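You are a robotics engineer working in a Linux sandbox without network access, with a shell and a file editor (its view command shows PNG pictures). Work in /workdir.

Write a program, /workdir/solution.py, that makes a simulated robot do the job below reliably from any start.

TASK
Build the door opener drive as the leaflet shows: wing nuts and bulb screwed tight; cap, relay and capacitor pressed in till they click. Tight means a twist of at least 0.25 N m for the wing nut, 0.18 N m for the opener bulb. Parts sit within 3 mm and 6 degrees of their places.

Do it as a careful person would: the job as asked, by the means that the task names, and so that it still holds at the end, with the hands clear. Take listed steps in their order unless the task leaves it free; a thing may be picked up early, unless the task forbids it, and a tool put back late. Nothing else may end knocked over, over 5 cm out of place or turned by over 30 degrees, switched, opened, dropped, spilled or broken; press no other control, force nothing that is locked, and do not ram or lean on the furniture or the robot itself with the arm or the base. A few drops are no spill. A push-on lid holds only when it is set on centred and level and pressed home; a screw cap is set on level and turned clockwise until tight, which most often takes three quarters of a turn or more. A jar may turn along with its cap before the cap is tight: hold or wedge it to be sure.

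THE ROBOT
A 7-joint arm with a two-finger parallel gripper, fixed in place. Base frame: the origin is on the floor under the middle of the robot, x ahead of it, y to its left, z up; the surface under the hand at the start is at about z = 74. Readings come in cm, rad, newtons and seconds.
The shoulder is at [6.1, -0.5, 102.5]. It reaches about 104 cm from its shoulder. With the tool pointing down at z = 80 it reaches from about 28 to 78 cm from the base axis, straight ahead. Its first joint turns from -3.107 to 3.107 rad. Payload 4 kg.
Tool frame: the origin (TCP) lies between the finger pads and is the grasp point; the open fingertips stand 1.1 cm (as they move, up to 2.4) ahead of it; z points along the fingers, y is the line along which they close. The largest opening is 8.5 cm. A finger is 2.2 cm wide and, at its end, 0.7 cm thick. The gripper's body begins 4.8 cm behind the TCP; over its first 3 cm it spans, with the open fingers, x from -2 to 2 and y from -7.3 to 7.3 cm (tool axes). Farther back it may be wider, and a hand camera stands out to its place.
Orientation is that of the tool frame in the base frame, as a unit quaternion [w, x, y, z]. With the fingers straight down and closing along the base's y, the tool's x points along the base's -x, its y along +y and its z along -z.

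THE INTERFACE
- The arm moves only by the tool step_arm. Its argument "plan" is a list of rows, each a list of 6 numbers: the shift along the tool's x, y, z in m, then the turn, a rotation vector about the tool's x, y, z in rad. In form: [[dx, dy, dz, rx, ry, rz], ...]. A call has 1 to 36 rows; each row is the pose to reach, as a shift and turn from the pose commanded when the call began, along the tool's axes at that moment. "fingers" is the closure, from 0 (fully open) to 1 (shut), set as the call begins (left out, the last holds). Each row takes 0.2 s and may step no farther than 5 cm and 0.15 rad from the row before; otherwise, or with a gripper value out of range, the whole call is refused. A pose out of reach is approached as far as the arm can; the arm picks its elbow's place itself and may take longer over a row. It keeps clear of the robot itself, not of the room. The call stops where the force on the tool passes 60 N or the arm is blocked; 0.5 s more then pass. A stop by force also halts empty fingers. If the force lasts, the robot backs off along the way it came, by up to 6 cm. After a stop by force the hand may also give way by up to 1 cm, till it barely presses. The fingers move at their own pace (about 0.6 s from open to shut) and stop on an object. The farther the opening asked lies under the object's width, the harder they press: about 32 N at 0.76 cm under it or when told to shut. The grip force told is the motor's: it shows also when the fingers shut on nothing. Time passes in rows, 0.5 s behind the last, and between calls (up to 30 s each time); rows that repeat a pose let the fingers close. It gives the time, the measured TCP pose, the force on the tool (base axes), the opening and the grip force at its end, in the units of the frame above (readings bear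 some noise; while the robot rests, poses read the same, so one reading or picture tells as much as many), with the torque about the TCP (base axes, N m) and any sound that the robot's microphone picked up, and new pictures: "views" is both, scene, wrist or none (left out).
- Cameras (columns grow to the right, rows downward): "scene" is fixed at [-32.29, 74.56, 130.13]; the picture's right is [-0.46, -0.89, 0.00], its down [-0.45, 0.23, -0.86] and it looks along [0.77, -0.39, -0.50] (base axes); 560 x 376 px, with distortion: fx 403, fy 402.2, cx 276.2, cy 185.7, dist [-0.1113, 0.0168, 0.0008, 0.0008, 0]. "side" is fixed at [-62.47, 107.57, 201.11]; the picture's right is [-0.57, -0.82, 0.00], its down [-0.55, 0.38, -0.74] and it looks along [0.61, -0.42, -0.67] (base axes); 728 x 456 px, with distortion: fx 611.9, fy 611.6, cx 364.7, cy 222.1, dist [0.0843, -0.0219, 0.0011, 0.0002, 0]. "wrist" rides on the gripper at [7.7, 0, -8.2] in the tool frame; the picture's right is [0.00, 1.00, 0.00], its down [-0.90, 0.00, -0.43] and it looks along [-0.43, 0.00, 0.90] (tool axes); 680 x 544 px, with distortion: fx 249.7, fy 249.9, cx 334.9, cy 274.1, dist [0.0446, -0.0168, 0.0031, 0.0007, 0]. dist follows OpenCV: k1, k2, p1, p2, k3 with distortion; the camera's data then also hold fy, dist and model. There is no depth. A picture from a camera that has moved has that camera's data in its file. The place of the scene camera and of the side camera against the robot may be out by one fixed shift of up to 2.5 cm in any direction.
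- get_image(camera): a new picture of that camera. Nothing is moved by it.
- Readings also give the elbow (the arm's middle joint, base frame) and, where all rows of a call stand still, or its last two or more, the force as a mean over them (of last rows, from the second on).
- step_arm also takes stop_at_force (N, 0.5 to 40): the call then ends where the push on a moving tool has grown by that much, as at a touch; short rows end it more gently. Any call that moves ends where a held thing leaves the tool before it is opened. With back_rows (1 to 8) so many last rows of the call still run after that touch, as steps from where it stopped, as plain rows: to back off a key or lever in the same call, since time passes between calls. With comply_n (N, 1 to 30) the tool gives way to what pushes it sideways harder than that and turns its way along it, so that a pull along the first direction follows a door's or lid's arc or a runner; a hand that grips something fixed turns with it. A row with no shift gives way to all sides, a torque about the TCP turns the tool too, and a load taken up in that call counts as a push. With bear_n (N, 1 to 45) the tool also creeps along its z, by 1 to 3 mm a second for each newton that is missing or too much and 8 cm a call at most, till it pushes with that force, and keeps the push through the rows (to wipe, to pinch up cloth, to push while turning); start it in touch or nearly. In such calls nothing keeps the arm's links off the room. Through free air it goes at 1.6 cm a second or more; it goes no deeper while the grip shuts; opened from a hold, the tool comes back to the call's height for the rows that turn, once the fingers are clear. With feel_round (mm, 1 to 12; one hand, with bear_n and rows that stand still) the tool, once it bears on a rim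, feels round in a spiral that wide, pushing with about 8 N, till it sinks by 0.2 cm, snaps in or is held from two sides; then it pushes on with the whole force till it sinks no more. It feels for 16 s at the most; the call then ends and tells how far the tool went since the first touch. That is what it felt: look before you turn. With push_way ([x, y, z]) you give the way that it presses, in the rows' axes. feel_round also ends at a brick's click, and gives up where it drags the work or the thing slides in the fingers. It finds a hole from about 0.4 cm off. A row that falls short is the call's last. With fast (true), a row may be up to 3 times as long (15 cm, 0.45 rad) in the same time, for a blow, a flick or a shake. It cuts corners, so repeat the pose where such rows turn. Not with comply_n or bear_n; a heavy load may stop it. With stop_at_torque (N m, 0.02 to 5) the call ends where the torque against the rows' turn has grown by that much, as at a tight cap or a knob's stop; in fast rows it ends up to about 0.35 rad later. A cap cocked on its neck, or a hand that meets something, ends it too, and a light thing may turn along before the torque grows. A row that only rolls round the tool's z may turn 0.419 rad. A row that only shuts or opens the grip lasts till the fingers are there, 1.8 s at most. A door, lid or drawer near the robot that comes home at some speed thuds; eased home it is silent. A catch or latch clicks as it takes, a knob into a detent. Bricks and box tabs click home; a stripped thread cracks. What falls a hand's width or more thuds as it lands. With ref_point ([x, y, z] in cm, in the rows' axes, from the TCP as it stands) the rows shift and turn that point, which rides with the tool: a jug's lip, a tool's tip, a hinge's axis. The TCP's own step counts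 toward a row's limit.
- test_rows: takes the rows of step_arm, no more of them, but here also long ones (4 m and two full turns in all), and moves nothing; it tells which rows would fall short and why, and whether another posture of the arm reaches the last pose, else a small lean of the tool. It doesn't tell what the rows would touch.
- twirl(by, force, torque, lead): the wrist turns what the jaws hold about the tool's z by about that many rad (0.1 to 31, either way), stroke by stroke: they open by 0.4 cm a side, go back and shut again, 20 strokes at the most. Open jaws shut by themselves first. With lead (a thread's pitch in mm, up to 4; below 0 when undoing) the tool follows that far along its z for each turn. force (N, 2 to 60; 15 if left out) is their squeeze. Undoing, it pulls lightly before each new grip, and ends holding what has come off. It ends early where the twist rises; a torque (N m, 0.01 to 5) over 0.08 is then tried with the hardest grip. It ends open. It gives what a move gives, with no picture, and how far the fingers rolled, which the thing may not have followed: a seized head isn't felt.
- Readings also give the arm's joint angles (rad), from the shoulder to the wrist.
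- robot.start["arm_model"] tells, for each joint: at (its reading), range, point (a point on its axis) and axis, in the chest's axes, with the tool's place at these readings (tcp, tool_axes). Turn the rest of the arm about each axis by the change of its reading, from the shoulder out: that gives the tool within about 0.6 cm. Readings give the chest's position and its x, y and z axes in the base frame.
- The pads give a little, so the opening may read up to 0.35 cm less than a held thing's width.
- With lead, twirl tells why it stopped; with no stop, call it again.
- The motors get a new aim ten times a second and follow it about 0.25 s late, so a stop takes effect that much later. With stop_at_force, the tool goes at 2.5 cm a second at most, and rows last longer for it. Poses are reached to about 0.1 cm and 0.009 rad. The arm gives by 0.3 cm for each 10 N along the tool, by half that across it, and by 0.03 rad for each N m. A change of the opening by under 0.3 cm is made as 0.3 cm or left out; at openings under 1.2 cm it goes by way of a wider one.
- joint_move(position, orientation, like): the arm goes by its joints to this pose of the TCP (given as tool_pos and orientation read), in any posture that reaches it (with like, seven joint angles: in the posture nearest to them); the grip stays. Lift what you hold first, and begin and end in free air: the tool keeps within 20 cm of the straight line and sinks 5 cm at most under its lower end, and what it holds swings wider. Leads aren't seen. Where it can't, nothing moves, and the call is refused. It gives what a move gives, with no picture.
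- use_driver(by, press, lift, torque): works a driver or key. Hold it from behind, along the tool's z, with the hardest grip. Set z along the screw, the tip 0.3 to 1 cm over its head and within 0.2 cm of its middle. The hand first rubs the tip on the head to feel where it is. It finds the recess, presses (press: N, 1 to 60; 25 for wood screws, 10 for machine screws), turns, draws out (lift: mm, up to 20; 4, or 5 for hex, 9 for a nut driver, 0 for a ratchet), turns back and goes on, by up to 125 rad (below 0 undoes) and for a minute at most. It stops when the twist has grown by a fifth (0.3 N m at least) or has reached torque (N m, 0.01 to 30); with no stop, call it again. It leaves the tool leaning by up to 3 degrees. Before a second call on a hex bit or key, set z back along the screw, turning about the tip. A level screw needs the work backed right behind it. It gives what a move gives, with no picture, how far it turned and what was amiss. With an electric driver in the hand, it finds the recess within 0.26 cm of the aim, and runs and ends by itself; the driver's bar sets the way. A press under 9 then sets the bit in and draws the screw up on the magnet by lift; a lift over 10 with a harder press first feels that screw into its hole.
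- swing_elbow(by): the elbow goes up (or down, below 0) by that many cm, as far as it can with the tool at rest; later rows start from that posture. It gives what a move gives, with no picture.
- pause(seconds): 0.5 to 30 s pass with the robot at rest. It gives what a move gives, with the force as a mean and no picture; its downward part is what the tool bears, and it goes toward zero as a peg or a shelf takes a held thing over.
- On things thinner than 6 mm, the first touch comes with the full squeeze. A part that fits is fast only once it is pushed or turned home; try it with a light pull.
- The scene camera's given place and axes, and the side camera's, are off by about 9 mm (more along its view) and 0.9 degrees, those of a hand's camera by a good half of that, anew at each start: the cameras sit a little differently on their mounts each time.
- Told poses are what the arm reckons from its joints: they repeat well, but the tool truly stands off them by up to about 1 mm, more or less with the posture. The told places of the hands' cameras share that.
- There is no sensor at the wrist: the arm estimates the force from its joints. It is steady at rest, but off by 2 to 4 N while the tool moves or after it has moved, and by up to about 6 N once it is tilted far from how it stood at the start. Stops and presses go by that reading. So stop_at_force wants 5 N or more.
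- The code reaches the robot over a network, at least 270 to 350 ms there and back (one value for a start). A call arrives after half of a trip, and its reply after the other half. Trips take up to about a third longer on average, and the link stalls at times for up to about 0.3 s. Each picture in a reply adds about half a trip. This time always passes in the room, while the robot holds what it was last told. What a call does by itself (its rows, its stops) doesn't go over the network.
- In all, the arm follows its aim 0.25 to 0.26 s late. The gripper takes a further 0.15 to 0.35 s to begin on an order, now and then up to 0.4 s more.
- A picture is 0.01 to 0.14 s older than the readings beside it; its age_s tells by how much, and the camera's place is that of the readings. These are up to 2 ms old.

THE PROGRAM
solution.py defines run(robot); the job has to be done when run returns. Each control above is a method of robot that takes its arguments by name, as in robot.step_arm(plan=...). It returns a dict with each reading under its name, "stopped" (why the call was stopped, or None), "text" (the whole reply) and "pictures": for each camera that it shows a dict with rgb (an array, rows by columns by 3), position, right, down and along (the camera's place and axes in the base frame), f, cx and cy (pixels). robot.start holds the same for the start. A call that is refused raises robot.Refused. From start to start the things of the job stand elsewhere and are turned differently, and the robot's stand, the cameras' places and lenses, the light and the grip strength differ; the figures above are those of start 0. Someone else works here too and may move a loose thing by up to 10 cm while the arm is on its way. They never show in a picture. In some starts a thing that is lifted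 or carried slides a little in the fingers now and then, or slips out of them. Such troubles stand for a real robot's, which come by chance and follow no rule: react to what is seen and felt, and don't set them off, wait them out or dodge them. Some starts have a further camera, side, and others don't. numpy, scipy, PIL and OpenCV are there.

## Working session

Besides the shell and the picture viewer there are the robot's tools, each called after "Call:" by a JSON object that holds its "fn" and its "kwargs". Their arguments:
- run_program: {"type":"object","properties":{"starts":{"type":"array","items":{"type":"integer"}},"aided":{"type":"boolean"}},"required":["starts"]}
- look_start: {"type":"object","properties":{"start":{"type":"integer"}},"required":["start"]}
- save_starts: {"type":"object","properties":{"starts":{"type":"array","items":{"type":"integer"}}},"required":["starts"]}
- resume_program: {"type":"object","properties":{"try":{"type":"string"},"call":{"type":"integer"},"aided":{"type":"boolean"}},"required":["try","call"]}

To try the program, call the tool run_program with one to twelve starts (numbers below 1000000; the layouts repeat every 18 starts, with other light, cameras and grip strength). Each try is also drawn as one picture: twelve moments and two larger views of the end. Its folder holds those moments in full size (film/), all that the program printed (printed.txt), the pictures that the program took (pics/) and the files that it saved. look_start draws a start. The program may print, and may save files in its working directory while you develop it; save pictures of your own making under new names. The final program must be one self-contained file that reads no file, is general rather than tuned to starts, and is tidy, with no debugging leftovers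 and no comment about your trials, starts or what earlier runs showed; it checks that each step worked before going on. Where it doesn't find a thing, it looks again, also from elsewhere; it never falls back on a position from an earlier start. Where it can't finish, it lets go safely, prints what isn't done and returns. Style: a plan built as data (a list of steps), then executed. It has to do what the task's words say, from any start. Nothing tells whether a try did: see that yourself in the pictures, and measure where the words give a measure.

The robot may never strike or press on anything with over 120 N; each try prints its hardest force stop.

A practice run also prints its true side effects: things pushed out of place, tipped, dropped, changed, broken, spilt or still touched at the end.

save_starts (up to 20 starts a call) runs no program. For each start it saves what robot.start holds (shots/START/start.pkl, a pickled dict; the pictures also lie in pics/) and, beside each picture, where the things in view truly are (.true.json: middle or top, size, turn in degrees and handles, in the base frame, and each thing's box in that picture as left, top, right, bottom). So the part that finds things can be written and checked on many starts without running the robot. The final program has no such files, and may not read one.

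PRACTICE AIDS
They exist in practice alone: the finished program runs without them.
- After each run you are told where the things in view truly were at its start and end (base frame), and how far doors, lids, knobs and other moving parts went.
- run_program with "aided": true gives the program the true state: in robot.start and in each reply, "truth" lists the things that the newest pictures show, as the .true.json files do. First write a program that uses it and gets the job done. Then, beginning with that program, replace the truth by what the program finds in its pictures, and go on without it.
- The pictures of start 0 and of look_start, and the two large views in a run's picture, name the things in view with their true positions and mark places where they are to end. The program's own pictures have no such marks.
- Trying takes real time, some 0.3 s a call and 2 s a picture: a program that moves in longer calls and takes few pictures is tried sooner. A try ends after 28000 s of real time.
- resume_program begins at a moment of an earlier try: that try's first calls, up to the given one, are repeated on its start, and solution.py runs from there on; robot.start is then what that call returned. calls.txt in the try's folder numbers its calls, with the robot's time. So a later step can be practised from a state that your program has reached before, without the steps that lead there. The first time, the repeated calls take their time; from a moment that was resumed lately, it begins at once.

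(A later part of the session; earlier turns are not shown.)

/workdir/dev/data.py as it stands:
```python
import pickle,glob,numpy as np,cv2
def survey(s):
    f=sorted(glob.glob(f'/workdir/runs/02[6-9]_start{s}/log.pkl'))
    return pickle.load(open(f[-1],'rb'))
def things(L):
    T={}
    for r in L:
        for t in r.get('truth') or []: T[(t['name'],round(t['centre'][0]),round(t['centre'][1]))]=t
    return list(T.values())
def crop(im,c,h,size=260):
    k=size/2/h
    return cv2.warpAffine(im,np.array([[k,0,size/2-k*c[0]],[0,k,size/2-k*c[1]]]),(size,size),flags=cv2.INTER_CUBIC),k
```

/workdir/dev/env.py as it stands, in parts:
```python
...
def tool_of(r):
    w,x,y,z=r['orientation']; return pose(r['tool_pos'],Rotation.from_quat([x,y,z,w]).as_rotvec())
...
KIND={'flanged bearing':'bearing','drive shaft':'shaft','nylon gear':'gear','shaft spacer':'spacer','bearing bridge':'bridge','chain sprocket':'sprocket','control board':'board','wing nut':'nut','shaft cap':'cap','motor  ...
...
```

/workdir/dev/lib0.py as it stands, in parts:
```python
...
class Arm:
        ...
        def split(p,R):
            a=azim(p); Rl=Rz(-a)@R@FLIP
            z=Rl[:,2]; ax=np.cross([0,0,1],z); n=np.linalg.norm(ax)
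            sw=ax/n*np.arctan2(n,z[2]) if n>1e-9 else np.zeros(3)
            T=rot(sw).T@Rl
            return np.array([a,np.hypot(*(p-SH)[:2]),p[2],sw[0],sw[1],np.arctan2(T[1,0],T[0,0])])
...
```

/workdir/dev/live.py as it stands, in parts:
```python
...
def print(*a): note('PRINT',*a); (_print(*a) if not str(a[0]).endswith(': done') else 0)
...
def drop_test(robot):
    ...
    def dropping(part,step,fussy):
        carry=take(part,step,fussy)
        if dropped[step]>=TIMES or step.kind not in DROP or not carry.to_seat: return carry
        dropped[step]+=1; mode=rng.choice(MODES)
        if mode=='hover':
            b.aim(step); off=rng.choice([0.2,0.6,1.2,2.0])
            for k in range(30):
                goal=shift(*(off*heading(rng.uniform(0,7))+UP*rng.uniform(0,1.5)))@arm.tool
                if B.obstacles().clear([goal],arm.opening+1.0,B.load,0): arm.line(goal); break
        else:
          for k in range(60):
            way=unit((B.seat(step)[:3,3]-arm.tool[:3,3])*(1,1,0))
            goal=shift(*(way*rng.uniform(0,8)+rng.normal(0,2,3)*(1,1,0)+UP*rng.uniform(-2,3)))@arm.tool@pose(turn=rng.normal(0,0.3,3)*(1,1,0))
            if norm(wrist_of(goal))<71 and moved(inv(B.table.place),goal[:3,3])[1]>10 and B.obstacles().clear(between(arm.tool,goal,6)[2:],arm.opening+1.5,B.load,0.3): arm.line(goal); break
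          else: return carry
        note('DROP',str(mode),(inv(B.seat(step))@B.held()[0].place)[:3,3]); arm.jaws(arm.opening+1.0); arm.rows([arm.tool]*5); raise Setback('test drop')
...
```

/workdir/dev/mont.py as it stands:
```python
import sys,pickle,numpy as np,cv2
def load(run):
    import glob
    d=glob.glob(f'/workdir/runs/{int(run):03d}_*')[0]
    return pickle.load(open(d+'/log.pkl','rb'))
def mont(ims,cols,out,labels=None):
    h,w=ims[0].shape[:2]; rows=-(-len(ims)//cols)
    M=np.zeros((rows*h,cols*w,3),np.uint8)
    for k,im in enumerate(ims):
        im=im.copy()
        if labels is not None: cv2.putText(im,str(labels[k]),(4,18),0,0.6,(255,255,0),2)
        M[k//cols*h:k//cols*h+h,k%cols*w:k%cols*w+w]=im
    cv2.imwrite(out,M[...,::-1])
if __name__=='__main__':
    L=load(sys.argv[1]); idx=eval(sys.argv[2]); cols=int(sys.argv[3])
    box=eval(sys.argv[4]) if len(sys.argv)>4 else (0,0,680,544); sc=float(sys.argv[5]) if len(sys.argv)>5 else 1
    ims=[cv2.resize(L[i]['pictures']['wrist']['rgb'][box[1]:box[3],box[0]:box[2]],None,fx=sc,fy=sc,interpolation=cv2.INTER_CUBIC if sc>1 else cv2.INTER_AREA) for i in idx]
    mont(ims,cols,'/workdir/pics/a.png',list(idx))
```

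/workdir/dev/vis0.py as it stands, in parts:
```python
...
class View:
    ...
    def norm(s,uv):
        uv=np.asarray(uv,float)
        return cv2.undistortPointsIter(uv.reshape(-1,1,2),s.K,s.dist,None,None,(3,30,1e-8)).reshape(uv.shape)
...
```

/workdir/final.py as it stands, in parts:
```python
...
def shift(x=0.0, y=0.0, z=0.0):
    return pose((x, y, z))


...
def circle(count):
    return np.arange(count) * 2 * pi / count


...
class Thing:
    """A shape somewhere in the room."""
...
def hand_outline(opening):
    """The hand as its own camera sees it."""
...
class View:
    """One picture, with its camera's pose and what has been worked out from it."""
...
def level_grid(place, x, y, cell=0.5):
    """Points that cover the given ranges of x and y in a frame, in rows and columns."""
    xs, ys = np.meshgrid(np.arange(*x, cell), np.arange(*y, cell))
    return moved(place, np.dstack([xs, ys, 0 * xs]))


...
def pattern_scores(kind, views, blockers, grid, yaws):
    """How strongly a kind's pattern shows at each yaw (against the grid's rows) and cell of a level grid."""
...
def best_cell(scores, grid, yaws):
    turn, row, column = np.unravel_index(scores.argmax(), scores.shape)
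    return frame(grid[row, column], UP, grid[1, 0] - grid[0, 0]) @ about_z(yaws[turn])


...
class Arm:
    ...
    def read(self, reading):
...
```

```bash
cd /workdir && ls shots | tr '\n' ' '; ls shots/101 shots/101/pics; python - <<'E'
import json,glob,pickle,numpy as np
for d in sorted(glob.glob('shots/*'),key=lambda d:int(d.split('/')[1])):
    s=pickle.load(open(d+'/start.pkl','rb')); T=[]
    for f in glob.glob(d+'/pics/*.true.json'):
        j=json.load(open(f)); T+= j if isinstance(j,list) else j.get('things',[])
    c=[t for t in T if 'chassis' in t['name']]
    n=int(d.split('/')[1])
    print(n,n%18,list(s['pictures']),s['tool_pos'],np.round(s['joint angles'],1),c and (c[0].get('centre') or c[0].get('middle'),c[0].get('yaw')))
E
```

```text
0 1 10 100003 1009 101 11 12 12345 13 14 15 151515 16 17 2 2222 222229 23456 257 3 345678 38001 4 456791 4801 5 54321 6 600011 613 7 765432 77002 7777 8 9 999998 shots/101:
pics
start.pkl

shots/101/pics:
000_scene.json
000_scene.png
000_scene.true.json
000_side.json
000_side.png
000_side.true.json
000_wrist.json
000_wrist.png
000_wrist.true.json
0 0 ['scene', 'wrist', 'side'] [41.26, 20.24, 108.86] [ 0.1  0.3 -0.6  1.4  0.1  1.5  2.5] ([44.5, 37.5, 78.6], -45.0)
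1 1 ['scene', 'wrist', 'side'] [24.8, -38.74, 108.25] [-1.1  0.3  0.   1.4 -0.   1.5 -2. ] []
2 2 ['scene', 'wrist', 'side'] [44.2, -12.58, 108.74] [-0.   0.2  0.4  1.5 -0.1  1.4 -2.7] ([48.1, -26.9, 78.6], -135.0)
3 3 ['scene', 'wrist', 'side'] [22.49, 40.1, 105.71] [ 1.2  0.3  0.   1.5 -0.   1.4  2. ] ([48.1, 34.0, 78.6], -45.0)
4 4 ['scene', 'wrist', 'side'] [45.16, 8.88, 110.13] [-0.6  0.4 -1.2  1.4  0.4  1.6  2.5] []
5 5 ['scene', 'wrist', 'side'] [42.24, 6.38, 108.01] [-0.8  0.5 -1.5  1.6  0.5  1.5  2.5] []
6 6 ['scene', 'wrist', 'side'] [17.07, 42.69, 100.23] [ 1.3  0.4 -0.1  1.6  0.   1.2  1.8] ([41.0, 41.0, 78.6], -45.0)
7 7 ['scene', 'wrist', 'side'] [24.48, 38.92, 101.8] [ 1.1  0.3 -0.   1.6  0.   1.3  2. ] ([41.0, 41.0, 78.6], -45.0)
8 8 ['scene', 'wrist', 'side'] [24.02, 39.22, 103.89] [ 1.1  0.3 -0.   1.5  0.   1.3  2. ] ([41.0, 33.9, 78.6], -45.0)
9 9 ['scene', 'wrist', 'side'] [53.49, 9.49, 100.21] [-0.1  0.5 -0.4  1.4  0.2  1.3  2.8] []
10 10 ['scene', 'wrist', 'side'] [19.65, 41.61, 108.11] [1.3 0.3 0.  1.4 0.  1.5 1.9] ([41.0, 41.0, 78.6], -45.0)
11 11 ['scene', 'wrist', 'side'] [35.8, 28.59, 107.22] [ 0.7  0.3 -0.1  1.5  0.   1.4  2.3] ([44.5, 37.5, 78.6], -45.0)
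12 12 ['scene', 'wrist', 'side'] [44.73, 10.81, 110.07] [-0.3  0.3 -0.8  1.4  0.2  1.5  2.7] ([41.0, 34.0, 78.6], -45.0)
13 13 ['scene', 'wrist', 'side'] [45.94, 2.22, 107.49] [-0.8  0.7 -1.6  1.5  0.7  1.7  2.4] []
14 14 ['scene', 'wrist', 'side'] [28.16, 36.35, 105.71] [ 1.   0.3 -0.1  1.5  0.   1.4  2.1] ([48.1, 33.9, 78.6], -45.0)
15 15 ['scene', 'wrist', 'side'] [0.9, 45.51, 107.8] [ 1.7  0.4 -0.   1.3  0.   1.5  1.5] []
16 16 ['scene', 'wrist', 'side'] [27.25, 37.04, 106.06] [ 1.   0.3 -0.1  1.5  0.   1.4  2.1] ([37.5, 37.5, 78.6], -45.0)
17 17 ['scene', 'wrist', 'side'] [45.71, 4.73, 105.22] [-0.6  0.4 -1.1  1.6  0.4  1.4  2.6] []
101 11 ['scene', 'wrist', 'side'] [42.49, 14.22, 100.57] [-0.3  0.4 -0.9  1.7  0.3  1.2  2.5] ([44.5, 37.5, 78.6], -45.0)
257 5 ['scene', 'wrist', 'side'] [9.77, 44.9, 102.13] [ 1.4  0.4 -0.1  1.5  0.   1.3  1.6] ([48.1, 34.0, 78.6], -45.0)
613 1 ['scene', 'wrist', 'side'] [41.48, -12.47, 109.62] [ 0.2  0.2  0.6  1.5 -0.1  1.5 -2.7] ([55.2, -26.9, 78.6], -135.0)
1009 1 ['scene', 'wrist', 'side'] [47.46, -26.49, 106.45] [-0.2  0.5  0.6  1.2 -0.3  1.5 -2.4] ([55.2, -26.9, 78.6], -135.0)
2222 8 ['scene', 'wrist', 'side'] [34.91, 29.9, 108.64] [ 0.8  0.2 -0.1  1.4  0.   1.5  2.3] ([41.0, 34.0, 78.6], -45.0)
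4801 13 ['scene', 'wrist', 'side'] [41.77, 26.27, 100.8] [ 0.4  0.4 -0.4  1.5  0.1  1.2  2.4] ([33.9, 41.0, 78.6], -45.0)
7777 1 ['scene', 'wrist', 'side'] [31.71, -34.06, 99.39] [-0.9  0.3  0.   1.6 -0.   1.2 -2.2] ([55.2, -26.9, 78.6], -135.0)
12345 15 ['scene', 'wrist', 'side'] [3.99, 45.75, 104.5] [ 1.6  0.4 -0.   1.4  0.   1.4  1.5] ([37.5, 44.6, 78.6], -45.0)
23456 2 ['scene', 'wrist', 'side'] [45.18, -8.53, 107.35] [ 0.   0.2  0.3  1.5 -0.1  1.4 -2.8] ([48.1, -26.9, 78.6], -135.0)
38001 3 ['scene', 'wrist', 'side'] [26.22, 34.32, 102.07] [ 1.   0.2 -0.   1.7  0.   1.2  2.1] ([48.1, 34.0, 78.6], -45.0)
54321 15 ['scene', 'wrist', 'side'] [42.0, 18.76, 100.58] [ 0.   0.3 -0.6  1.7  0.2  1.2  2.5] ([37.5, 44.6, 78.6], -45.0)
77002 16 ['scene', 'wrist', 'side'] [27.34, 36.99, 108.69] [1.  0.3 0.  1.4 0.  1.5 2.1] ([37.5, 37.5, 78.6], -45.0)
100003 13 ['scene', 'wrist', 'side'] [43.32, 1.34, 108.23] [ 2.1 -0.6  1.4  1.6  0.6  1.6  2.4] []
151515 9 ['scene', 'wrist', 'side'] [-3.29, 45.86, 102.66] [ 1.6  0.4 -0.2  1.4  0.1  1.3  1.3] ([33.9, 41.0, 78.6], -45.0)
222229 1 ['scene', 'wrist', 'side'] [44.99, -18.23, 107.43] [ 0.1  0.3  0.7  1.4 -0.2  1.5 -2.5] ([55.2, -26.9, 78.6], -135.0)
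345678 6 ['scene', 'wrist', 'side'] [48.09, 25.21, 102.01] [ 0.3  0.5 -0.5  1.3  0.2  1.4  2.4] ([41.0, 41.0, 78.6], -45.0)
456791 5 ['scene', 'wrist', 'side'] [37.03, 27.29, 102.82] [ 0.6  0.3 -0.2  1.6  0.   1.3  2.4] ([48.1, 33.9, 78.6], -45.0)
600011 17 ['scene', 'wrist', 'side'] [17.59, 42.47, 104.53] [ 1.3  0.3  0.   1.5 -0.   1.4  1.8] ([41.0, 41.0, 78.6], -45.0)
765432 0 ['scene', 'wrist', 'side'] [38.31, 27.76, 107.56] [ 0.6  0.3 -0.2  1.4  0.1  1.4  2.4] ([44.5, 37.5, 78.6], -45.0)
999998 8 ['scene', 'wrist', 'side'] [38.98, 18.98, 102.16] [-0.   0.3 -0.7  1.7  0.2  1.2  2.4] ([41.0, 34.0, 78.6], -45.0)
```

Call:
{"fn": "save_starts", "kwargs": {"starts": [1003,1012,1013,1021,1030,1031,1039,1048,1049,1057,1066,1067,1075,1017,1035,1053,1007,1025,1043,1061]}}

```text
shots/1003: start.pkl, pics/000_scene.true.json, pics/000_wrist.true.json, pics/000_side.true.json
shots/1012: start.pkl, pics/000_scene.true.json, pics/000_wrist.true.json, pics/000_side.true.json
shots/1013: start.pkl, pics/000_scene.true.json, pics/000_wrist.true.json, pics/000_side.true.json
shots/1021: start.pkl, pics/000_scene.true.json, pics/000_wrist.true.json, pics/000_side.true.json
shots/1030: start.pkl, pics/000_scene.true.json, pics/000_wrist.true.json, pics/000_side.true.json
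shots/1031: start.pkl, pics/000_scene.true.json, pics/000_wrist.true.json, pics/000_side.true.json
shots/1039: start.pkl, pics/000_scene.true.json, pics/000_wrist.true.json, pics/000_side.true.json
shots/1048: start.pkl, pics/000_scene.true.json, pics/000_wrist.true.json, pics/000_side.true.json
shots/1049: start.pkl, pics/000_scene.true.json, pics/000_wrist.true.json, pics/000_side.true.json
shots/1057: start.pkl, pics/000_scene.true.json, pics/000_wrist.true.json, pics/000_side.true.json
shots/1066: start.pkl, pics/000_scene.true.json, pics/000_wrist.true.json, pics/000_side.true.json
shots/1067: start.pkl, pics/000_scene.true.json, pics/000_wrist.true.json, pics/000_side.true.json
shots/1075: start.pkl, pics/000_scene.true.json, pics/000_wrist.true.json, pics/000_side.true.json
shots/1017: start.pkl, pics/000_scene.true.json, pics/000_wrist.true.json, pics/000_side.true.json
shots/1035: start.pkl, pics/000_scene.true.json, pics/000_wrist.true.json, pics/000_side.true.json
shots/1053: start.pkl, pics/000_scene.true.json, pics/000_wrist.true.json, pics/000_side.true.json
shots/1007: start.pkl, pics/000_scene.true.json, pics/000_wrist.true.json, pics/000_side.true.json
shots/1025: start.pkl, pics/000_scene.true.json, pics/000_wrist.true.json, pics/000_side.true.json
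shots/1043: start.pkl, pics/000_scene.true.json, pics/000_wrist.true.json, pics/000_side.true.json
shots/1061: start.pkl, pics/000_scene.true.json, pics/000_wrist.true.json, pics/000_side.true.json
```

```bash
cd /workdir && cat > /tmp/f.py <<'E'
exec(open('/workdir/dev/env.py').read())
import json
CH={}
D=sorted(glob.glob('/workdir/shots/*'),key=lambda d:int(d.split('/')[-1]))
for d in D:
    for f in glob.glob(d+'/pics/*.true.json'):
        j=json.load(open(f))
        for t in (j if isinstance(j,list) else j.get('things',[])):
            if 'chassis' in t['name']: CH[int(d.split('/')[-1])%18]=np.array(t['centre'][:2])
for d in D:
    n=int(d.split('/')[-1]); s=pickle.load(open(d+'/start.pkl','rb')); hand=Thing(hand_outline(8.5),tool_of(s)); out=[]
    if n%18 not in CH: print(n,'?'); continue
    grid, yaws = level_grid(shift(z=TABLE_HEIGHT + 1), (-30, 100), (-95, 95), 1.0), circle(72)[:36]
    S={k:np.maximum(pattern_scores("chassis", [View(p,hand=hand)], (), grid, yaws), 0) for k,p in s['pictures'].items()}
    for names in (('scene','wrist','side'),('scene','wrist')):
        scores=sum(S[k] for k in names)
        for r in range(8):
            spot = best_cell(scores, grid, yaws)[:3, 3]; scores[:, norm(grid - spot, axis=2) < 14] = 0
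            if norm(spot[:2]-CH[n%18])<16: break
        out.append((r,round(norm(spot[:2]-CH[n%18]))))
    q=np.array(s['joint angles']); odd=((q<LOWEST_JOINTS)|(q>HIGHEST_JOINTS)).any() or q[1]<0
    if odd or out[0][0] or out[1][0]: print(n,n%18,out,q.round(1) if odd else '',flush=True)
print(len(D))
E
python /tmp/f.py
```

```text
100003 13 [(0, 0), (0, 4)] [ 2.1 -0.6  1.4  1.6  0.6  1.6  2.4]
58
```

Call:
{"fn": "run_program", "kwargs": {"starts": [100003,57,58,59], "aided": true}}

```text
start 100003: the program ran to its end; ended at 1441 s after 566 calls; force stops 0; side effects: none; picture: runs/047_start100003/film.png
truly, at the start (base frame, cm): flanged bearing middle [27.0, 78.1, 75.0], turned 62.0 degrees; flanged bearing middle [17.5, 34.2, 75.0], turned -172.0 degrees; drive shaft middle [23.7, 66.1, 80.4], turned -45.0 degrees; nylon gear middle [-0.3, 46.0, 75.6], turned 111.0 degrees; shaft spacer middle [11.4, 42.1, 74.6], turned -90.0 degrees; bearing bridge middle [10.2, 70.4, 75.3], turned 45.0 degrees; chain sprocket middle [54.3, 15.7, 74.8], turned -53.0 degrees; control board middle [70.6, 7.1, 74.8], turned -32.0 degrees; wing nut middle [63.3, 18.6, 75.0], turned -54.0 degrees; wing nut middle [48.3, 12.1, 75.0], turned 164.0 degrees; shaft cap middle [22.0, 30.0, 74.8], turned -105.0 degrees; motor capacitor middle [53.2, 6.3, 75.7], turned -138.0 degrees; motor relay middle [48.7, 1.3, 75.5], turned -52.0 degrees; opener bulb middle [67.7, 29.9, 75.9], turned 8.0 degrees
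truly, at the end (base frame, cm): flanged bearing middle [31.6, 40.9, 82.4], turned -180.0 degrees; flanged bearing middle [31.6, 40.9, 75.8], turned 75.0 degrees; drive shaft middle [31.6, 40.9, 80.4], turned -109.0 degrees; nylon gear middle [31.6, 40.9, 78.5], turned -49.0 degrees; shaft spacer middle [31.6, 40.9, 80.7], turned 74.0 degrees; bearing bridge middle [31.6, 40.8, 82.2], turned -45.0 degrees; chain sprocket middle [31.6, 40.8, 84.3], turned -107.0 degrees; control board middle [38.6, 45.7, 77.9], turned -45.0 degrees; wing nut middle [35.7, 36.7, 83.6], turned 164.0 degrees; wing nut middle [27.5, 44.9, 83.6], turned 69.0 degrees; shaft cap middle [31.6, 40.9, 86.0], turned 157.0 degrees; motor capacitor middle [38.3, 29.3, 77.5], turned -29.0 degrees; motor relay middle [21.2, 45.6, 76.5], turned -44.0 degrees; opener bulb middle [45.4, 35.9, 79.4], turned 94.0 degrees; opener chassis middle [33.9, 41.0, 78.6], turned -45.0 degrees; leaflet middle [58.2, 62.6, 87.3], turned -54.0 degrees
calls 563 pics 105 clock 1441.1 real 973 MB 340

start 57: the program ran to its end; ended at 1539 s after 591 calls; force stops 0; side effects: none; picture: runs/047_start57/film.png
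truly, at the start (base frame, cm): flanged bearing middle [10.7, 46.4, 75.0], turned 59.0 degrees; flanged bearing middle [35.3, 25.3, 75.0], turned 42.0 degrees; drive shaft middle [37.8, 59.1, 80.4], turned -45.0 degrees; nylon gear middle [10.1, 66.5, 75.6], turned -68.0 degrees; shaft spacer middle [29.1, 32.8, 74.6], turned 0.0 degrees; bearing bridge middle [24.6, 62.9, 75.3], turned 50.0 degrees; chain sprocket middle [63.3, -0.8, 74.8], turned -121.0 degrees; control board middle [76.4, -8.9, 74.8], turned -123.0 degrees; wing nut middle [61.8, 13.1, 75.0], turned 38.0 degrees; wing nut middle [74.2, 8.8, 75.0], turned -179.0 degrees; shaft cap middle [78.0, 25.0, 74.8], turned -11.0 degrees; motor capacitor middle [82.1, 36.6, 75.7], turned 87.0 degrees; motor relay middle [75.7, 1.9, 75.5], turned -168.0 degrees; opener bulb middle [43.0, 15.5, 75.9], turned 132.0 degrees; opener chassis middle [48.1, 34.0, 78.6], turned -45.0 degrees
truly, at the end (base frame, cm): flanged bearing middle [45.8, 33.8, 82.4], turned 3.0 degrees; flanged bearing middle [45.7, 33.7, 75.8], turned -44.0 degrees; drive shaft middle [45.7, 33.8, 80.4], turned 20.0 degrees; nylon gear middle [45.7, 33.7, 78.5], turned -44.0 degrees; shaft spacer middle [45.7, 33.7, 80.7], turned 122.0 degrees; bearing bridge middle [45.7, 33.8, 82.2], turned -45.0 degrees; chain sprocket middle [45.8, 33.9, 84.3], turned 80.0 degrees; control board middle [52.8, 38.6, 77.9], turned -45.0 degrees; wing nut middle [41.6, 37.8, 83.6], turned 159.0 degrees; wing nut middle [49.9, 29.6, 83.6], turned -136.0 degrees; shaft cap middle [45.8, 33.8, 86.0], turned 9.0 degrees; motor capacitor middle [52.5, 22.2, 77.5], turned 53.0 degrees; motor relay middle [35.4, 38.5, 76.5], turned -135.0 degrees; opener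 bulb middle [59.6, 28.8, 79.4], turned 112.0 degrees; opener chassis middle [48.1, 34.0, 78.6], turned -45.0 degrees; leaflet middle [66.4, 63.7, 87.3], turned -37.0 degrees
calls 588 pics 109 clock 1538.8 real 1026 MB 360

start 58: the program ran to its end; ended at 1549 s after 581 calls; force stops 0; side effects: none; picture: runs/047_start58/film.png
truly, at the start (base frame, cm): flanged bearing middle [21.5, 36.9, 75.0], turned -20.0 degrees; flanged bearing middle [7.3, 70.0, 75.0], turned 34.0 degrees; drive shaft middle [30.7, 66.1, 80.4], turned -45.0 degrees; nylon gear middle [13.2, 55.3, 75.6], turned -14.0 degrees; shaft spacer middle [45.6, 58.6, 74.6], turned -84.0 degrees; bearing bridge middle [17.3, 70.4, 75.3], turned 45.0 degrees; chain sprocket middle [57.3, 27.7, 74.8], turned -139.0 degrees; control board middle [63.5, 7.2, 74.8], turned -54.0 degrees; wing nut middle [51.6, 4.6, 75.0], turned 49.0 degrees; wing nut middle [59.4, 19.5, 75.0], turned 137.0 degrees; shaft cap middle [41.2, 17.2, 74.8], turned 87.0 degrees; motor capacitor middle [73.6, 12.9, 75.7], turned -14.0 degrees; motor relay middle [68.3, 16.8, 75.5], turned -135.0 degrees; opener bulb middle [51.2, 14.0, 75.9], turned -62.0 degrees; opener chassis middle [41.0, 41.0, 78.6], turned -45.0 degrees
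truly, at the end (base frame, cm): flanged bearing middle [38.6, 40.8, 75.8], turned 139.0 degrees; flanged bearing middle [38.6, 40.9, 82.4], turned -49.0 degrees; drive shaft middle [38.6, 40.9, 80.4], turned 135.0 degrees; nylon gear middle [38.6, 40.9, 78.5], turned -165.0 degrees; shaft spacer middle [38.6, 40.9, 80.7], turned -89.0 degrees; bearing bridge middle [38.6, 40.9, 82.2], turned -46.0 degrees; chain sprocket middle [38.7, 41.0, 84.3], turned 18.0 degrees; control board middle [45.6, 45.7, 77.9], turned -45.0 degrees; wing nut middle [34.6, 44.9, 83.6], turned -4.0 degrees; wing nut middle [42.8, 36.7, 83.6], turned -76.0 degrees; shaft cap middle [38.7, 41.0, 86.0], turned -6.0 degrees; motor capacitor middle [45.4, 29.3, 77.5], turned -6.0 degrees; motor relay middle [28.3, 45.6, 76.5], turned 45.0 degrees; opener bulb middle [52.5, 35.9, 79.4], turned 105.0 degrees; opener chassis middle [41.0, 41.0, 78.6], turned -45.0 degrees
calls 578 pics 106 clock 1549.1 real 1068 MB 345

start 59: the program ran to its end; ended at 1638 s after 617 calls; force stops 0; side effects: none; picture: runs/047_start59/film.png
truly, at the start (base frame, cm): flanged bearing middle [22.7, 43.1, 75.0], turned 102.0 degrees; flanged bearing middle [43.1, 60.5, 75.0], turned -41.0 degrees; drive shaft middle [37.8, 59.1, 80.4], turned -45.0 degrees; nylon gear middle [28.7, 51.8, 75.6], turned 19.0 degrees; shaft spacer middle [13.2, 63.2, 74.6], turned 59.0 degrees; bearing bridge middle [24.4, 63.3, 75.3], turned 45.0 degrees; chain sprocket middle [63.9, 39.9, 74.8], turned 45.0 degrees; control board middle [73.3, 10.0, 74.8], turned -6.0 degrees; wing nut middle [48.7, 9.3, 75.0], turned 137.0 degrees; wing nut middle [37.6, 18.6, 75.0], turned 130.0 degrees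; shaft cap middle [57.2, -2.8, 74.8], turned 69.0 degrees; motor capacitor middle [62.1, 4.1, 75.7], turned -97.0 degrees; motor relay middle [79.3, -2.5, 75.5], turned -159.0 degrees; opener bulb middle [85.3, 26.9, 75.9], turned 171.0 degrees; opener chassis middle [48.1, 34.0, 78.6], turned -45.0 degrees; leaflet middle [66.0, 65.1, 87.3], turned -59.0 degrees
truly, at the end (base frame, cm): flanged bearing middle [45.8, 33.7, 75.8], turned -88.0 degrees; flanged bearing middle [45.8, 33.8, 82.4], turned -42.0 degrees; drive shaft middle [45.8, 33.8, 80.4], turned 18.0 degrees; nylon gear middle [45.8, 33.7, 78.5], turned 76.0 degrees; shaft spacer middle [45.8, 33.7, 80.7], turned -139.0 degrees; bearing bridge middle [45.8, 33.8, 82.2], turned 135.0 degrees; chain sprocket middle [45.8, 33.9, 84.3], turned 138.0 degrees; control board middle [52.7, 38.7, 77.9], turned -45.0 degrees; wing nut middle [49.8, 29.6, 83.6], turned -120.0 degrees; wing nut middle [41.6, 37.9, 83.6], turned -118.0 degrees; shaft cap middle [45.8, 33.8, 86.0], turned -116.0 degrees; motor capacitor middle [52.5, 22.2, 77.5], turned 2.0 degrees; motor relay middle [35.3, 38.5, 76.5], turned -135.0 degrees; opener bulb middle [59.6, 28.8, 79.4], turned 109.0 degrees; opener chassis middle [48.1, 34.0, 78.6], turned -45.0 degrees; leaflet middle [66.0, 65.1, 87.3], turned -59.0 degrees
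lower bearing: the fingers closed to 0.00 cm instead of 2.72 cm
calls 616 pics 116 clock 1637.9 real 1054 MB 352
```

```bash
cd /workdir; head -14 runs/045_start100003/trace.txt | cut -c1-220; head -12 runs/045_start100003/log.txt | cut -c1-200
```

```text
head: cannot open 'runs/045_start100003/trace.txt' for reading: No such file or directory
head: cannot open 'runs/045_start100003/log.txt' for reading: No such file or directory
```

Call:
{"fn": "run_program", "kwargs": {"starts": [11,14,30,4], "aided": true}}

```text
start 11: the program ran to its end; ended at 1754 s after 656 calls; force stops 0; side effects: none; picture: runs/048_start11/film.png
truly, at the start (base frame, cm): flanged bearing middle [10.2, 41.9, 75.0], turned 28.0 degrees; flanged bearing middle [18.4, 72.4, 75.0], turned -76.0 degrees; drive shaft middle [34.3, 62.6, 80.4], turned -45.0 degrees; nylon gear middle [18.4, 51.8, 75.6], turned -8.0 degrees; shaft spacer middle [26.5, 32.3, 74.6], turned 143.0 degrees; bearing bridge middle [20.9, 66.8, 75.3], turned 45.0 degrees; chain sprocket middle [59.3, 5.9, 74.8], turned 66.0 degrees; control board middle [68.4, 15.0, 74.8], turned -60.0 degrees; wing nut middle [61.4, 21.2, 75.0], turned -124.0 degrees; wing nut middle [45.5, 12.5, 75.0], turned 122.0 degrees; shaft cap middle [68.1, -0.6, 74.8], turned -9.0 degrees; motor capacitor middle [55.3, 13.1, 75.7], turned 39.0 degrees; motor relay middle [87.2, 26.3, 75.5], turned -127.0 degrees; opener bulb middle [73.8, 27.2, 75.9], turned 108.0 degrees; opener chassis middle [44.5, 37.5, 78.6], turned -45.0 degrees
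truly, at the end (base frame, cm): flanged bearing middle [42.2, 37.2, 75.8], turned -55.0 degrees; flanged bearing middle [42.3, 37.3, 82.4], turned -110.0 degrees; drive shaft middle [42.2, 37.3, 80.4], turned 80.0 degrees; nylon gear middle [42.2, 37.3, 78.5], turned -101.0 degrees; shaft spacer middle [42.2, 37.3, 80.7], turned -137.0 degrees; bearing bridge middle [42.3, 37.2, 82.2], turned 135.0 degrees; chain sprocket middle [42.2, 37.3, 84.3], turned 144.0 degrees; control board middle [49.1, 42.1, 77.9], turned -45.0 degrees; wing nut middle [46.3, 33.1, 83.6], turned 105.0 degrees; wing nut middle [38.1, 41.4, 83.6], turned -53.0 degrees; shaft cap middle [42.3, 37.3, 86.0], turned -79.0 degrees; motor capacitor middle [48.9, 25.7, 77.5], turned 63.0 degrees; motor relay middle [31.8, 42.0, 76.5], turned -135.0 degrees; opener bulb middle [56.0, 32.3, 79.4], turned -132.0 degrees; opener chassis middle [44.5, 37.5, 78.6], turned -45.0 degrees; leaflet middle [66.5, 57.6, 87.3], turned -44.0 degrees
shaft: the part has slipped out of the fingers
bridge: the part has slipped out of the fingers
calls 656 pics 124 clock 1753.9 real 1076 MB 375

start 14: the program ran to its end; ended at 1538 s after 579 calls; force stops 0; side effects: none; picture: runs/048_start14/film.png
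truly, at the start (base frame, cm): flanged bearing middle [35.4, 20.4, 75.0], turned -66.0 degrees; flanged bearing middle [24.8, 44.3, 75.0], turned -108.0 degrees; drive shaft middle [37.8, 59.0, 80.4], turned -45.0 degrees; nylon gear middle [33.2, 51.5, 75.6], turned 125.0 degrees; shaft spacer middle [37.9, 66.5, 74.6], turned 121.0 degrees; bearing bridge middle [24.4, 63.3, 75.3], turned 45.0 degrees; chain sprocket middle [38.3, 14.5, 74.8], turned 159.0 degrees; control board middle [80.9, 19.0, 74.9], turned -62.0 degrees; wing nut middle [72.0, -5.4, 75.0], turned 31.0 degrees; wing nut middle [64.1, 16.0, 75.0], turned -46.0 degrees; shaft cap middle [47.5, 13.3, 74.8], turned 149.0 degrees; motor capacitor middle [65.2, 9.0, 75.7], turned -124.0 degrees; motor relay middle [73.3, 11.1, 75.5], turned 170.0 degrees; opener bulb middle [87.2, 0.9, 75.9], turned 104.0 degrees; opener chassis middle [48.1, 33.9, 78.6], turned -45.0 degrees
truly, at the end (base frame, cm): flanged bearing middle [45.8, 33.7, 75.8], turned -165.0 degrees; flanged bearing middle [45.9, 33.8, 82.4], turned 140.0 degrees; drive shaft middle [45.9, 33.8, 80.4], turned 75.0 degrees; nylon gear middle [45.9, 33.7, 78.5], turned -165.0 degrees; bearing bridge middle [45.9, 33.7, 82.2], turned 135.0 degrees; chain sprocket middle [46.0, 33.8, 84.3], turned 13.0 degrees; control board middle [52.8, 38.6, 77.9], turned -46.0 degrees; wing nut middle [49.9, 29.6, 83.6], turned -71.0 degrees; wing nut middle [41.7, 37.8, 83.6], turned -129.0 degrees; shaft cap middle [45.9, 33.8, 86.0], turned -22.0 degrees; motor capacitor middle [52.5, 22.2, 77.5], turned 1.0 degrees; motor relay middle [35.4, 38.5, 76.5], turned -135.0 degrees; opener bulb middle [59.6, 28.8, 79.4], turned 109.0 degrees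; opener chassis middle [48.1, 33.9, 78.6], turned -45.0 degrees; leaflet middle [65.9, 57.5, 87.3], turned -63.0 degrees
calls 578 pics 106 clock 1537.6 real 966 MB 341

start 30: the program ran to its end; ended at 1720 s after 658 calls; force stops 0; side effects: none; picture: runs/048_start30/film.png
truly, at the start (base frame, cm): flanged bearing middle [39.4, 60.8, 75.0], turned -174.0 degrees; flanged bearing middle [24.0, 57.3, 75.0], turned -178.0 degrees; drive shaft middle [30.7, 59.1, 80.4], turned -45.0 degrees; nylon gear middle [28.4, 23.3, 75.6], turned -85.0 degrees; shaft spacer middle [5.2, 47.9, 74.6], turned -64.0 degrees; bearing bridge middle [17.3, 63.3, 75.3], turned 45.0 degrees; chain sprocket middle [53.4, 46.3, 74.8], turned -171.0 degrees; control board middle [61.8, 28.2, 74.9], turned 46.0 degrees; wing nut middle [58.1, 12.0, 75.0], turned 135.0 degrees; wing nut middle [68.4, 6.5, 75.0], turned -48.0 degrees; shaft cap middle [81.9, 1.1, 74.8], turned -69.0 degrees; motor capacitor middle [79.4, 15.0, 75.7], turned -6.0 degrees; motor relay middle [43.4, 7.9, 75.5], turned -10.0 degrees; opener bulb middle [53.8, 2.7, 75.9], turned 48.0 degrees; opener chassis middle [41.0, 34.0, 78.6], turned -45.0 degrees
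truly, at the end (base frame, cm): flanged bearing middle [38.7, 33.8, 82.4], turned -81.0 degrees; flanged bearing middle [38.7, 33.8, 75.8], turned -15.0 degrees; nylon gear middle [38.7, 33.8, 78.5], turned -97.0 degrees; shaft spacer middle [38.7, 33.8, 80.7], turned -7.0 degrees; bearing bridge middle [38.7, 33.8, 82.2], turned -45.0 degrees; chain sprocket middle [38.7, 33.9, 84.3], turned 82.0 degrees; control board middle [45.7, 38.7, 77.9], turned -45.0 degrees; wing nut middle [34.6, 37.9, 83.6], turned -121.0 degrees; wing nut middle [42.8, 29.7, 83.6], turned 42.0 degrees; shaft cap middle [38.7, 33.8, 86.0], turned -29.0 degrees; motor capacitor middle [45.4, 22.2, 77.5], turned -22.0 degrees; motor relay middle [28.3, 38.5, 76.5], turned 45.0 degrees; opener bulb middle [52.5, 28.8, 79.4], turned 77.0 degrees; opener chassis middle [41.0, 34.0, 78.6], turned -45.0 degrees
upper bearing: the part has slipped out of the fingers
calls 658 pics 121 clock 1719.7 real 1120 MB 385

start 4: the program ran to its end; ended at 1607 s after 612 calls; force stops 0; side effects: none; picture: runs/048_start4/film.png
truly, at the start (base frame, cm): flanged bearing middle [21.5, 36.9, 75.0], turned -20.0 degrees; flanged bearing middle [7.3, 70.0, 75.0], turned 34.0 degrees; drive shaft middle [30.7, 66.1, 80.4], turned -45.0 degrees; nylon gear middle [13.2, 55.3, 75.6], turned -14.0 degrees; shaft spacer middle [45.6, 58.6, 74.6], turned -84.0 degrees; bearing bridge middle [17.3, 70.4, 75.3], turned 45.0 degrees; chain sprocket middle [57.3, 27.7, 74.8], turned -139.0 degrees; control board middle [63.5, 7.2, 74.8], turned -54.0 degrees; wing nut middle [51.6, 4.6, 75.0], turned 49.0 degrees; wing nut middle [59.4, 19.5, 75.0], turned 137.0 degrees; shaft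 cap middle [41.2, 17.2, 74.8], turned 87.0 degrees; motor capacitor middle [73.6, 12.9, 75.7], turned -14.0 degrees; motor relay middle [68.3, 16.8, 75.5], turned -135.0 degrees; opener bulb middle [51.2, 14.0, 75.9], turned -62.0 degrees
truly, at the end (base frame, cm): flanged bearing middle [38.7, 40.8, 75.8], turned 155.0 degrees; flanged bearing middle [38.7, 40.9, 82.4], turned -63.0 degrees; drive shaft middle [38.7, 40.9, 80.4], turned 75.0 degrees; nylon gear middle [38.7, 40.9, 78.5], turned -162.0 degrees; shaft spacer middle [38.7, 40.9, 80.7], turned -91.0 degrees; bearing bridge middle [38.7, 40.9, 82.2], turned -45.0 degrees; chain sprocket middle [38.7, 41.0, 84.3], turned 130.0 degrees; control board middle [45.7, 45.7, 77.9], turned -45.0 degrees; wing nut middle [34.6, 44.9, 83.6], turned -110.0 degrees; wing nut middle [42.8, 36.7, 83.6], turned -13.0 degrees; shaft cap middle [38.7, 41.0, 86.0], turned -160.0 degrees; motor capacitor middle [45.4, 29.3, 77.5], turned -7.0 degrees; motor relay middle [28.3, 45.6, 76.5], turned -45.0 degrees; opener bulb middle [52.6, 35.9, 79.4], turned -132.0 degrees; opener chassis middle [41.0, 41.0, 78.6], turned -45.0 degrees
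relay: the fingers closed to 0.00 cm instead of 2.78 cm
calls 611 pics 116 clock 1606.6 real 1000 MB 357
```

```bash
cd /workdir && cat > dev/ends.py <<'E'
exec(open('/workdir/dev/env.py').read())
for d in [g for a in sys.argv[1:] for g in sorted(glob.glob(f'/workdir/runs/{a}*/log.pkl'))]:
    if 'relay: done' not in open(d.replace('log.pkl','log.txt')).read(): continue
    L=pickle.load(open(d,'rb')); last={}
    for r in L[-45:]:
        for t in r.get('truth',[]):
            k=KIND.get(t['name'],t['name'])
            if k=='bearing' and t['centre'][2]<80: continue
            last[k]=t
    s=last['shaft']['yaw']; w=lambda a,p:round((a+p/2)%p-p/2); c=last['opener chassis']['yaw']
    print(d.split('/')[3],'gear',w(last['gear']['yaw']-s,60),'sprocket',w(last['sprocket']['yaw']-s,60),'board',w(last['board']['yaw']-c,360),'bridge',w(last['bridge']['yaw']-c,180),'relay',w(last['relay']['yaw']-c,90),'tilts',{k:t['tilt'] for k,t in last.items() if t['tilt']>1 and k in KINDS})
E
python dev/ends.py 031 032 035 041 044 047 048
```

```text
031_start10 gear 0 sprocket -2 board 0 bridge 0 relay 0 tilts {}
031_start11 gear 0 sprocket 5 board 0 bridge 0 relay 0 tilts {}
031_start12 gear 1 sprocket 0 board 0 bridge 0 relay 1 tilts {'board': 2}
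031_start13 gear -1 sprocket 5 board 0 bridge 0 relay 0 tilts {}
031_start9 gear -1 sprocket 1 board 0 bridge 0 relay 0 tilts {'board': 2}
032_start15 gear -1 sprocket 1 board 0 bridge 0 relay 0 tilts {}
032_start16 gear -1 sprocket 0 board 0 bridge 0 relay 0 tilts {'board': 2}
032_start17 gear -1 sprocket 4 board 0 bridge 0 relay 0 tilts {}
032_start20 gear -1 sprocket 0 board 0 bridge 0 relay 0 tilts {}
032_start21 gear 0 sprocket 2 board 0 bridge 0 relay -1 tilts {}
032_start22 gear -1 sprocket 1 board 0 bridge 0 relay 0 tilts {}
032_start26 gear -2 sprocket 0 board 0 bridge 0 relay -1 tilts {}
035_start29 gear 0 sprocket 0 board -1 bridge 0 relay 0 tilts {}
035_start31 gear 1 sprocket -1 board 0 bridge 0 relay 0 tilts {'board': 2}
035_start33 gear -1 sprocket -5 board 0 bridge 0 relay 0 tilts {}
041_start43 gear 0 sprocket 0 board 0 bridge 0 relay 1 tilts {}
041_start44 gear -1 sprocket 4 board 0 bridge 0 relay -1 tilts {}
041_start45 gear -2 sprocket -1 board 0 bridge 0 relay 0 tilts {'board': 2}
041_start46 gear -3 sprocket 0 board 0 bridge 0 relay 0 tilts {}
044_start53 gear 0 sprocket 0 board 0 bridge 0 relay 0 tilts {}
044_start54 gear 0 sprocket 2 board 0 bridge 0 relay 0 tilts {}
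044_start55 gear 1 sprocket 0 board 1 bridge 0 relay 1 tilts {}
044_start56 gear -1 sprocket 4 board 0 bridge 0 relay 0 tilts {}
047_start100003 gear 0 sprocket 2 board 0 bridge 0 relay 1 tilts {}
047_start57 gear -4 sprocket 0 board 0 bridge 0 relay 0 tilts {}
047_start58 gear 0 sprocket 3 board 0 bridge -1 relay 0 tilts {}
047_start59 gear -2 sprocket 0 board 0 bridge 0 relay 0 tilts {}
048_start11 gear -1 sprocket 4 board 0 bridge 0 relay 0 tilts {'board': 2}
048_start14 gear 0 sprocket -2 board -1 bridge 0 relay 0 tilts {}
048_start30 gear 0 sprocket -1 board 0 bridge 0 relay 0 tilts {}
048_start4 gear 3 sprocket -5 board 0 bridge 0 relay 0 tilts {}
```

```bash
cd /workdir && python - <<'E'
s=open('dev/live.py').read()
s=s.replace("if dropped[step]>=TIMES or step.kind not in DROP or not carry.to_seat","if dropped[step]>=TIMES or step.kind not in DROP or step.name in globals().get('BUT',()) or not carry.to_seat")
open('dev/live.py','w').write(s)
E
cat > solution.py <<'E'
RESUME=None; STOP=None
SEED=4; TIMES=1; MODES=['hover']; DROP="bearing sprocket cap".split(); BUT=['lower bearing']
exec(open('/workdir/dev/live.py').read())
E
```

```text
(no output)
```

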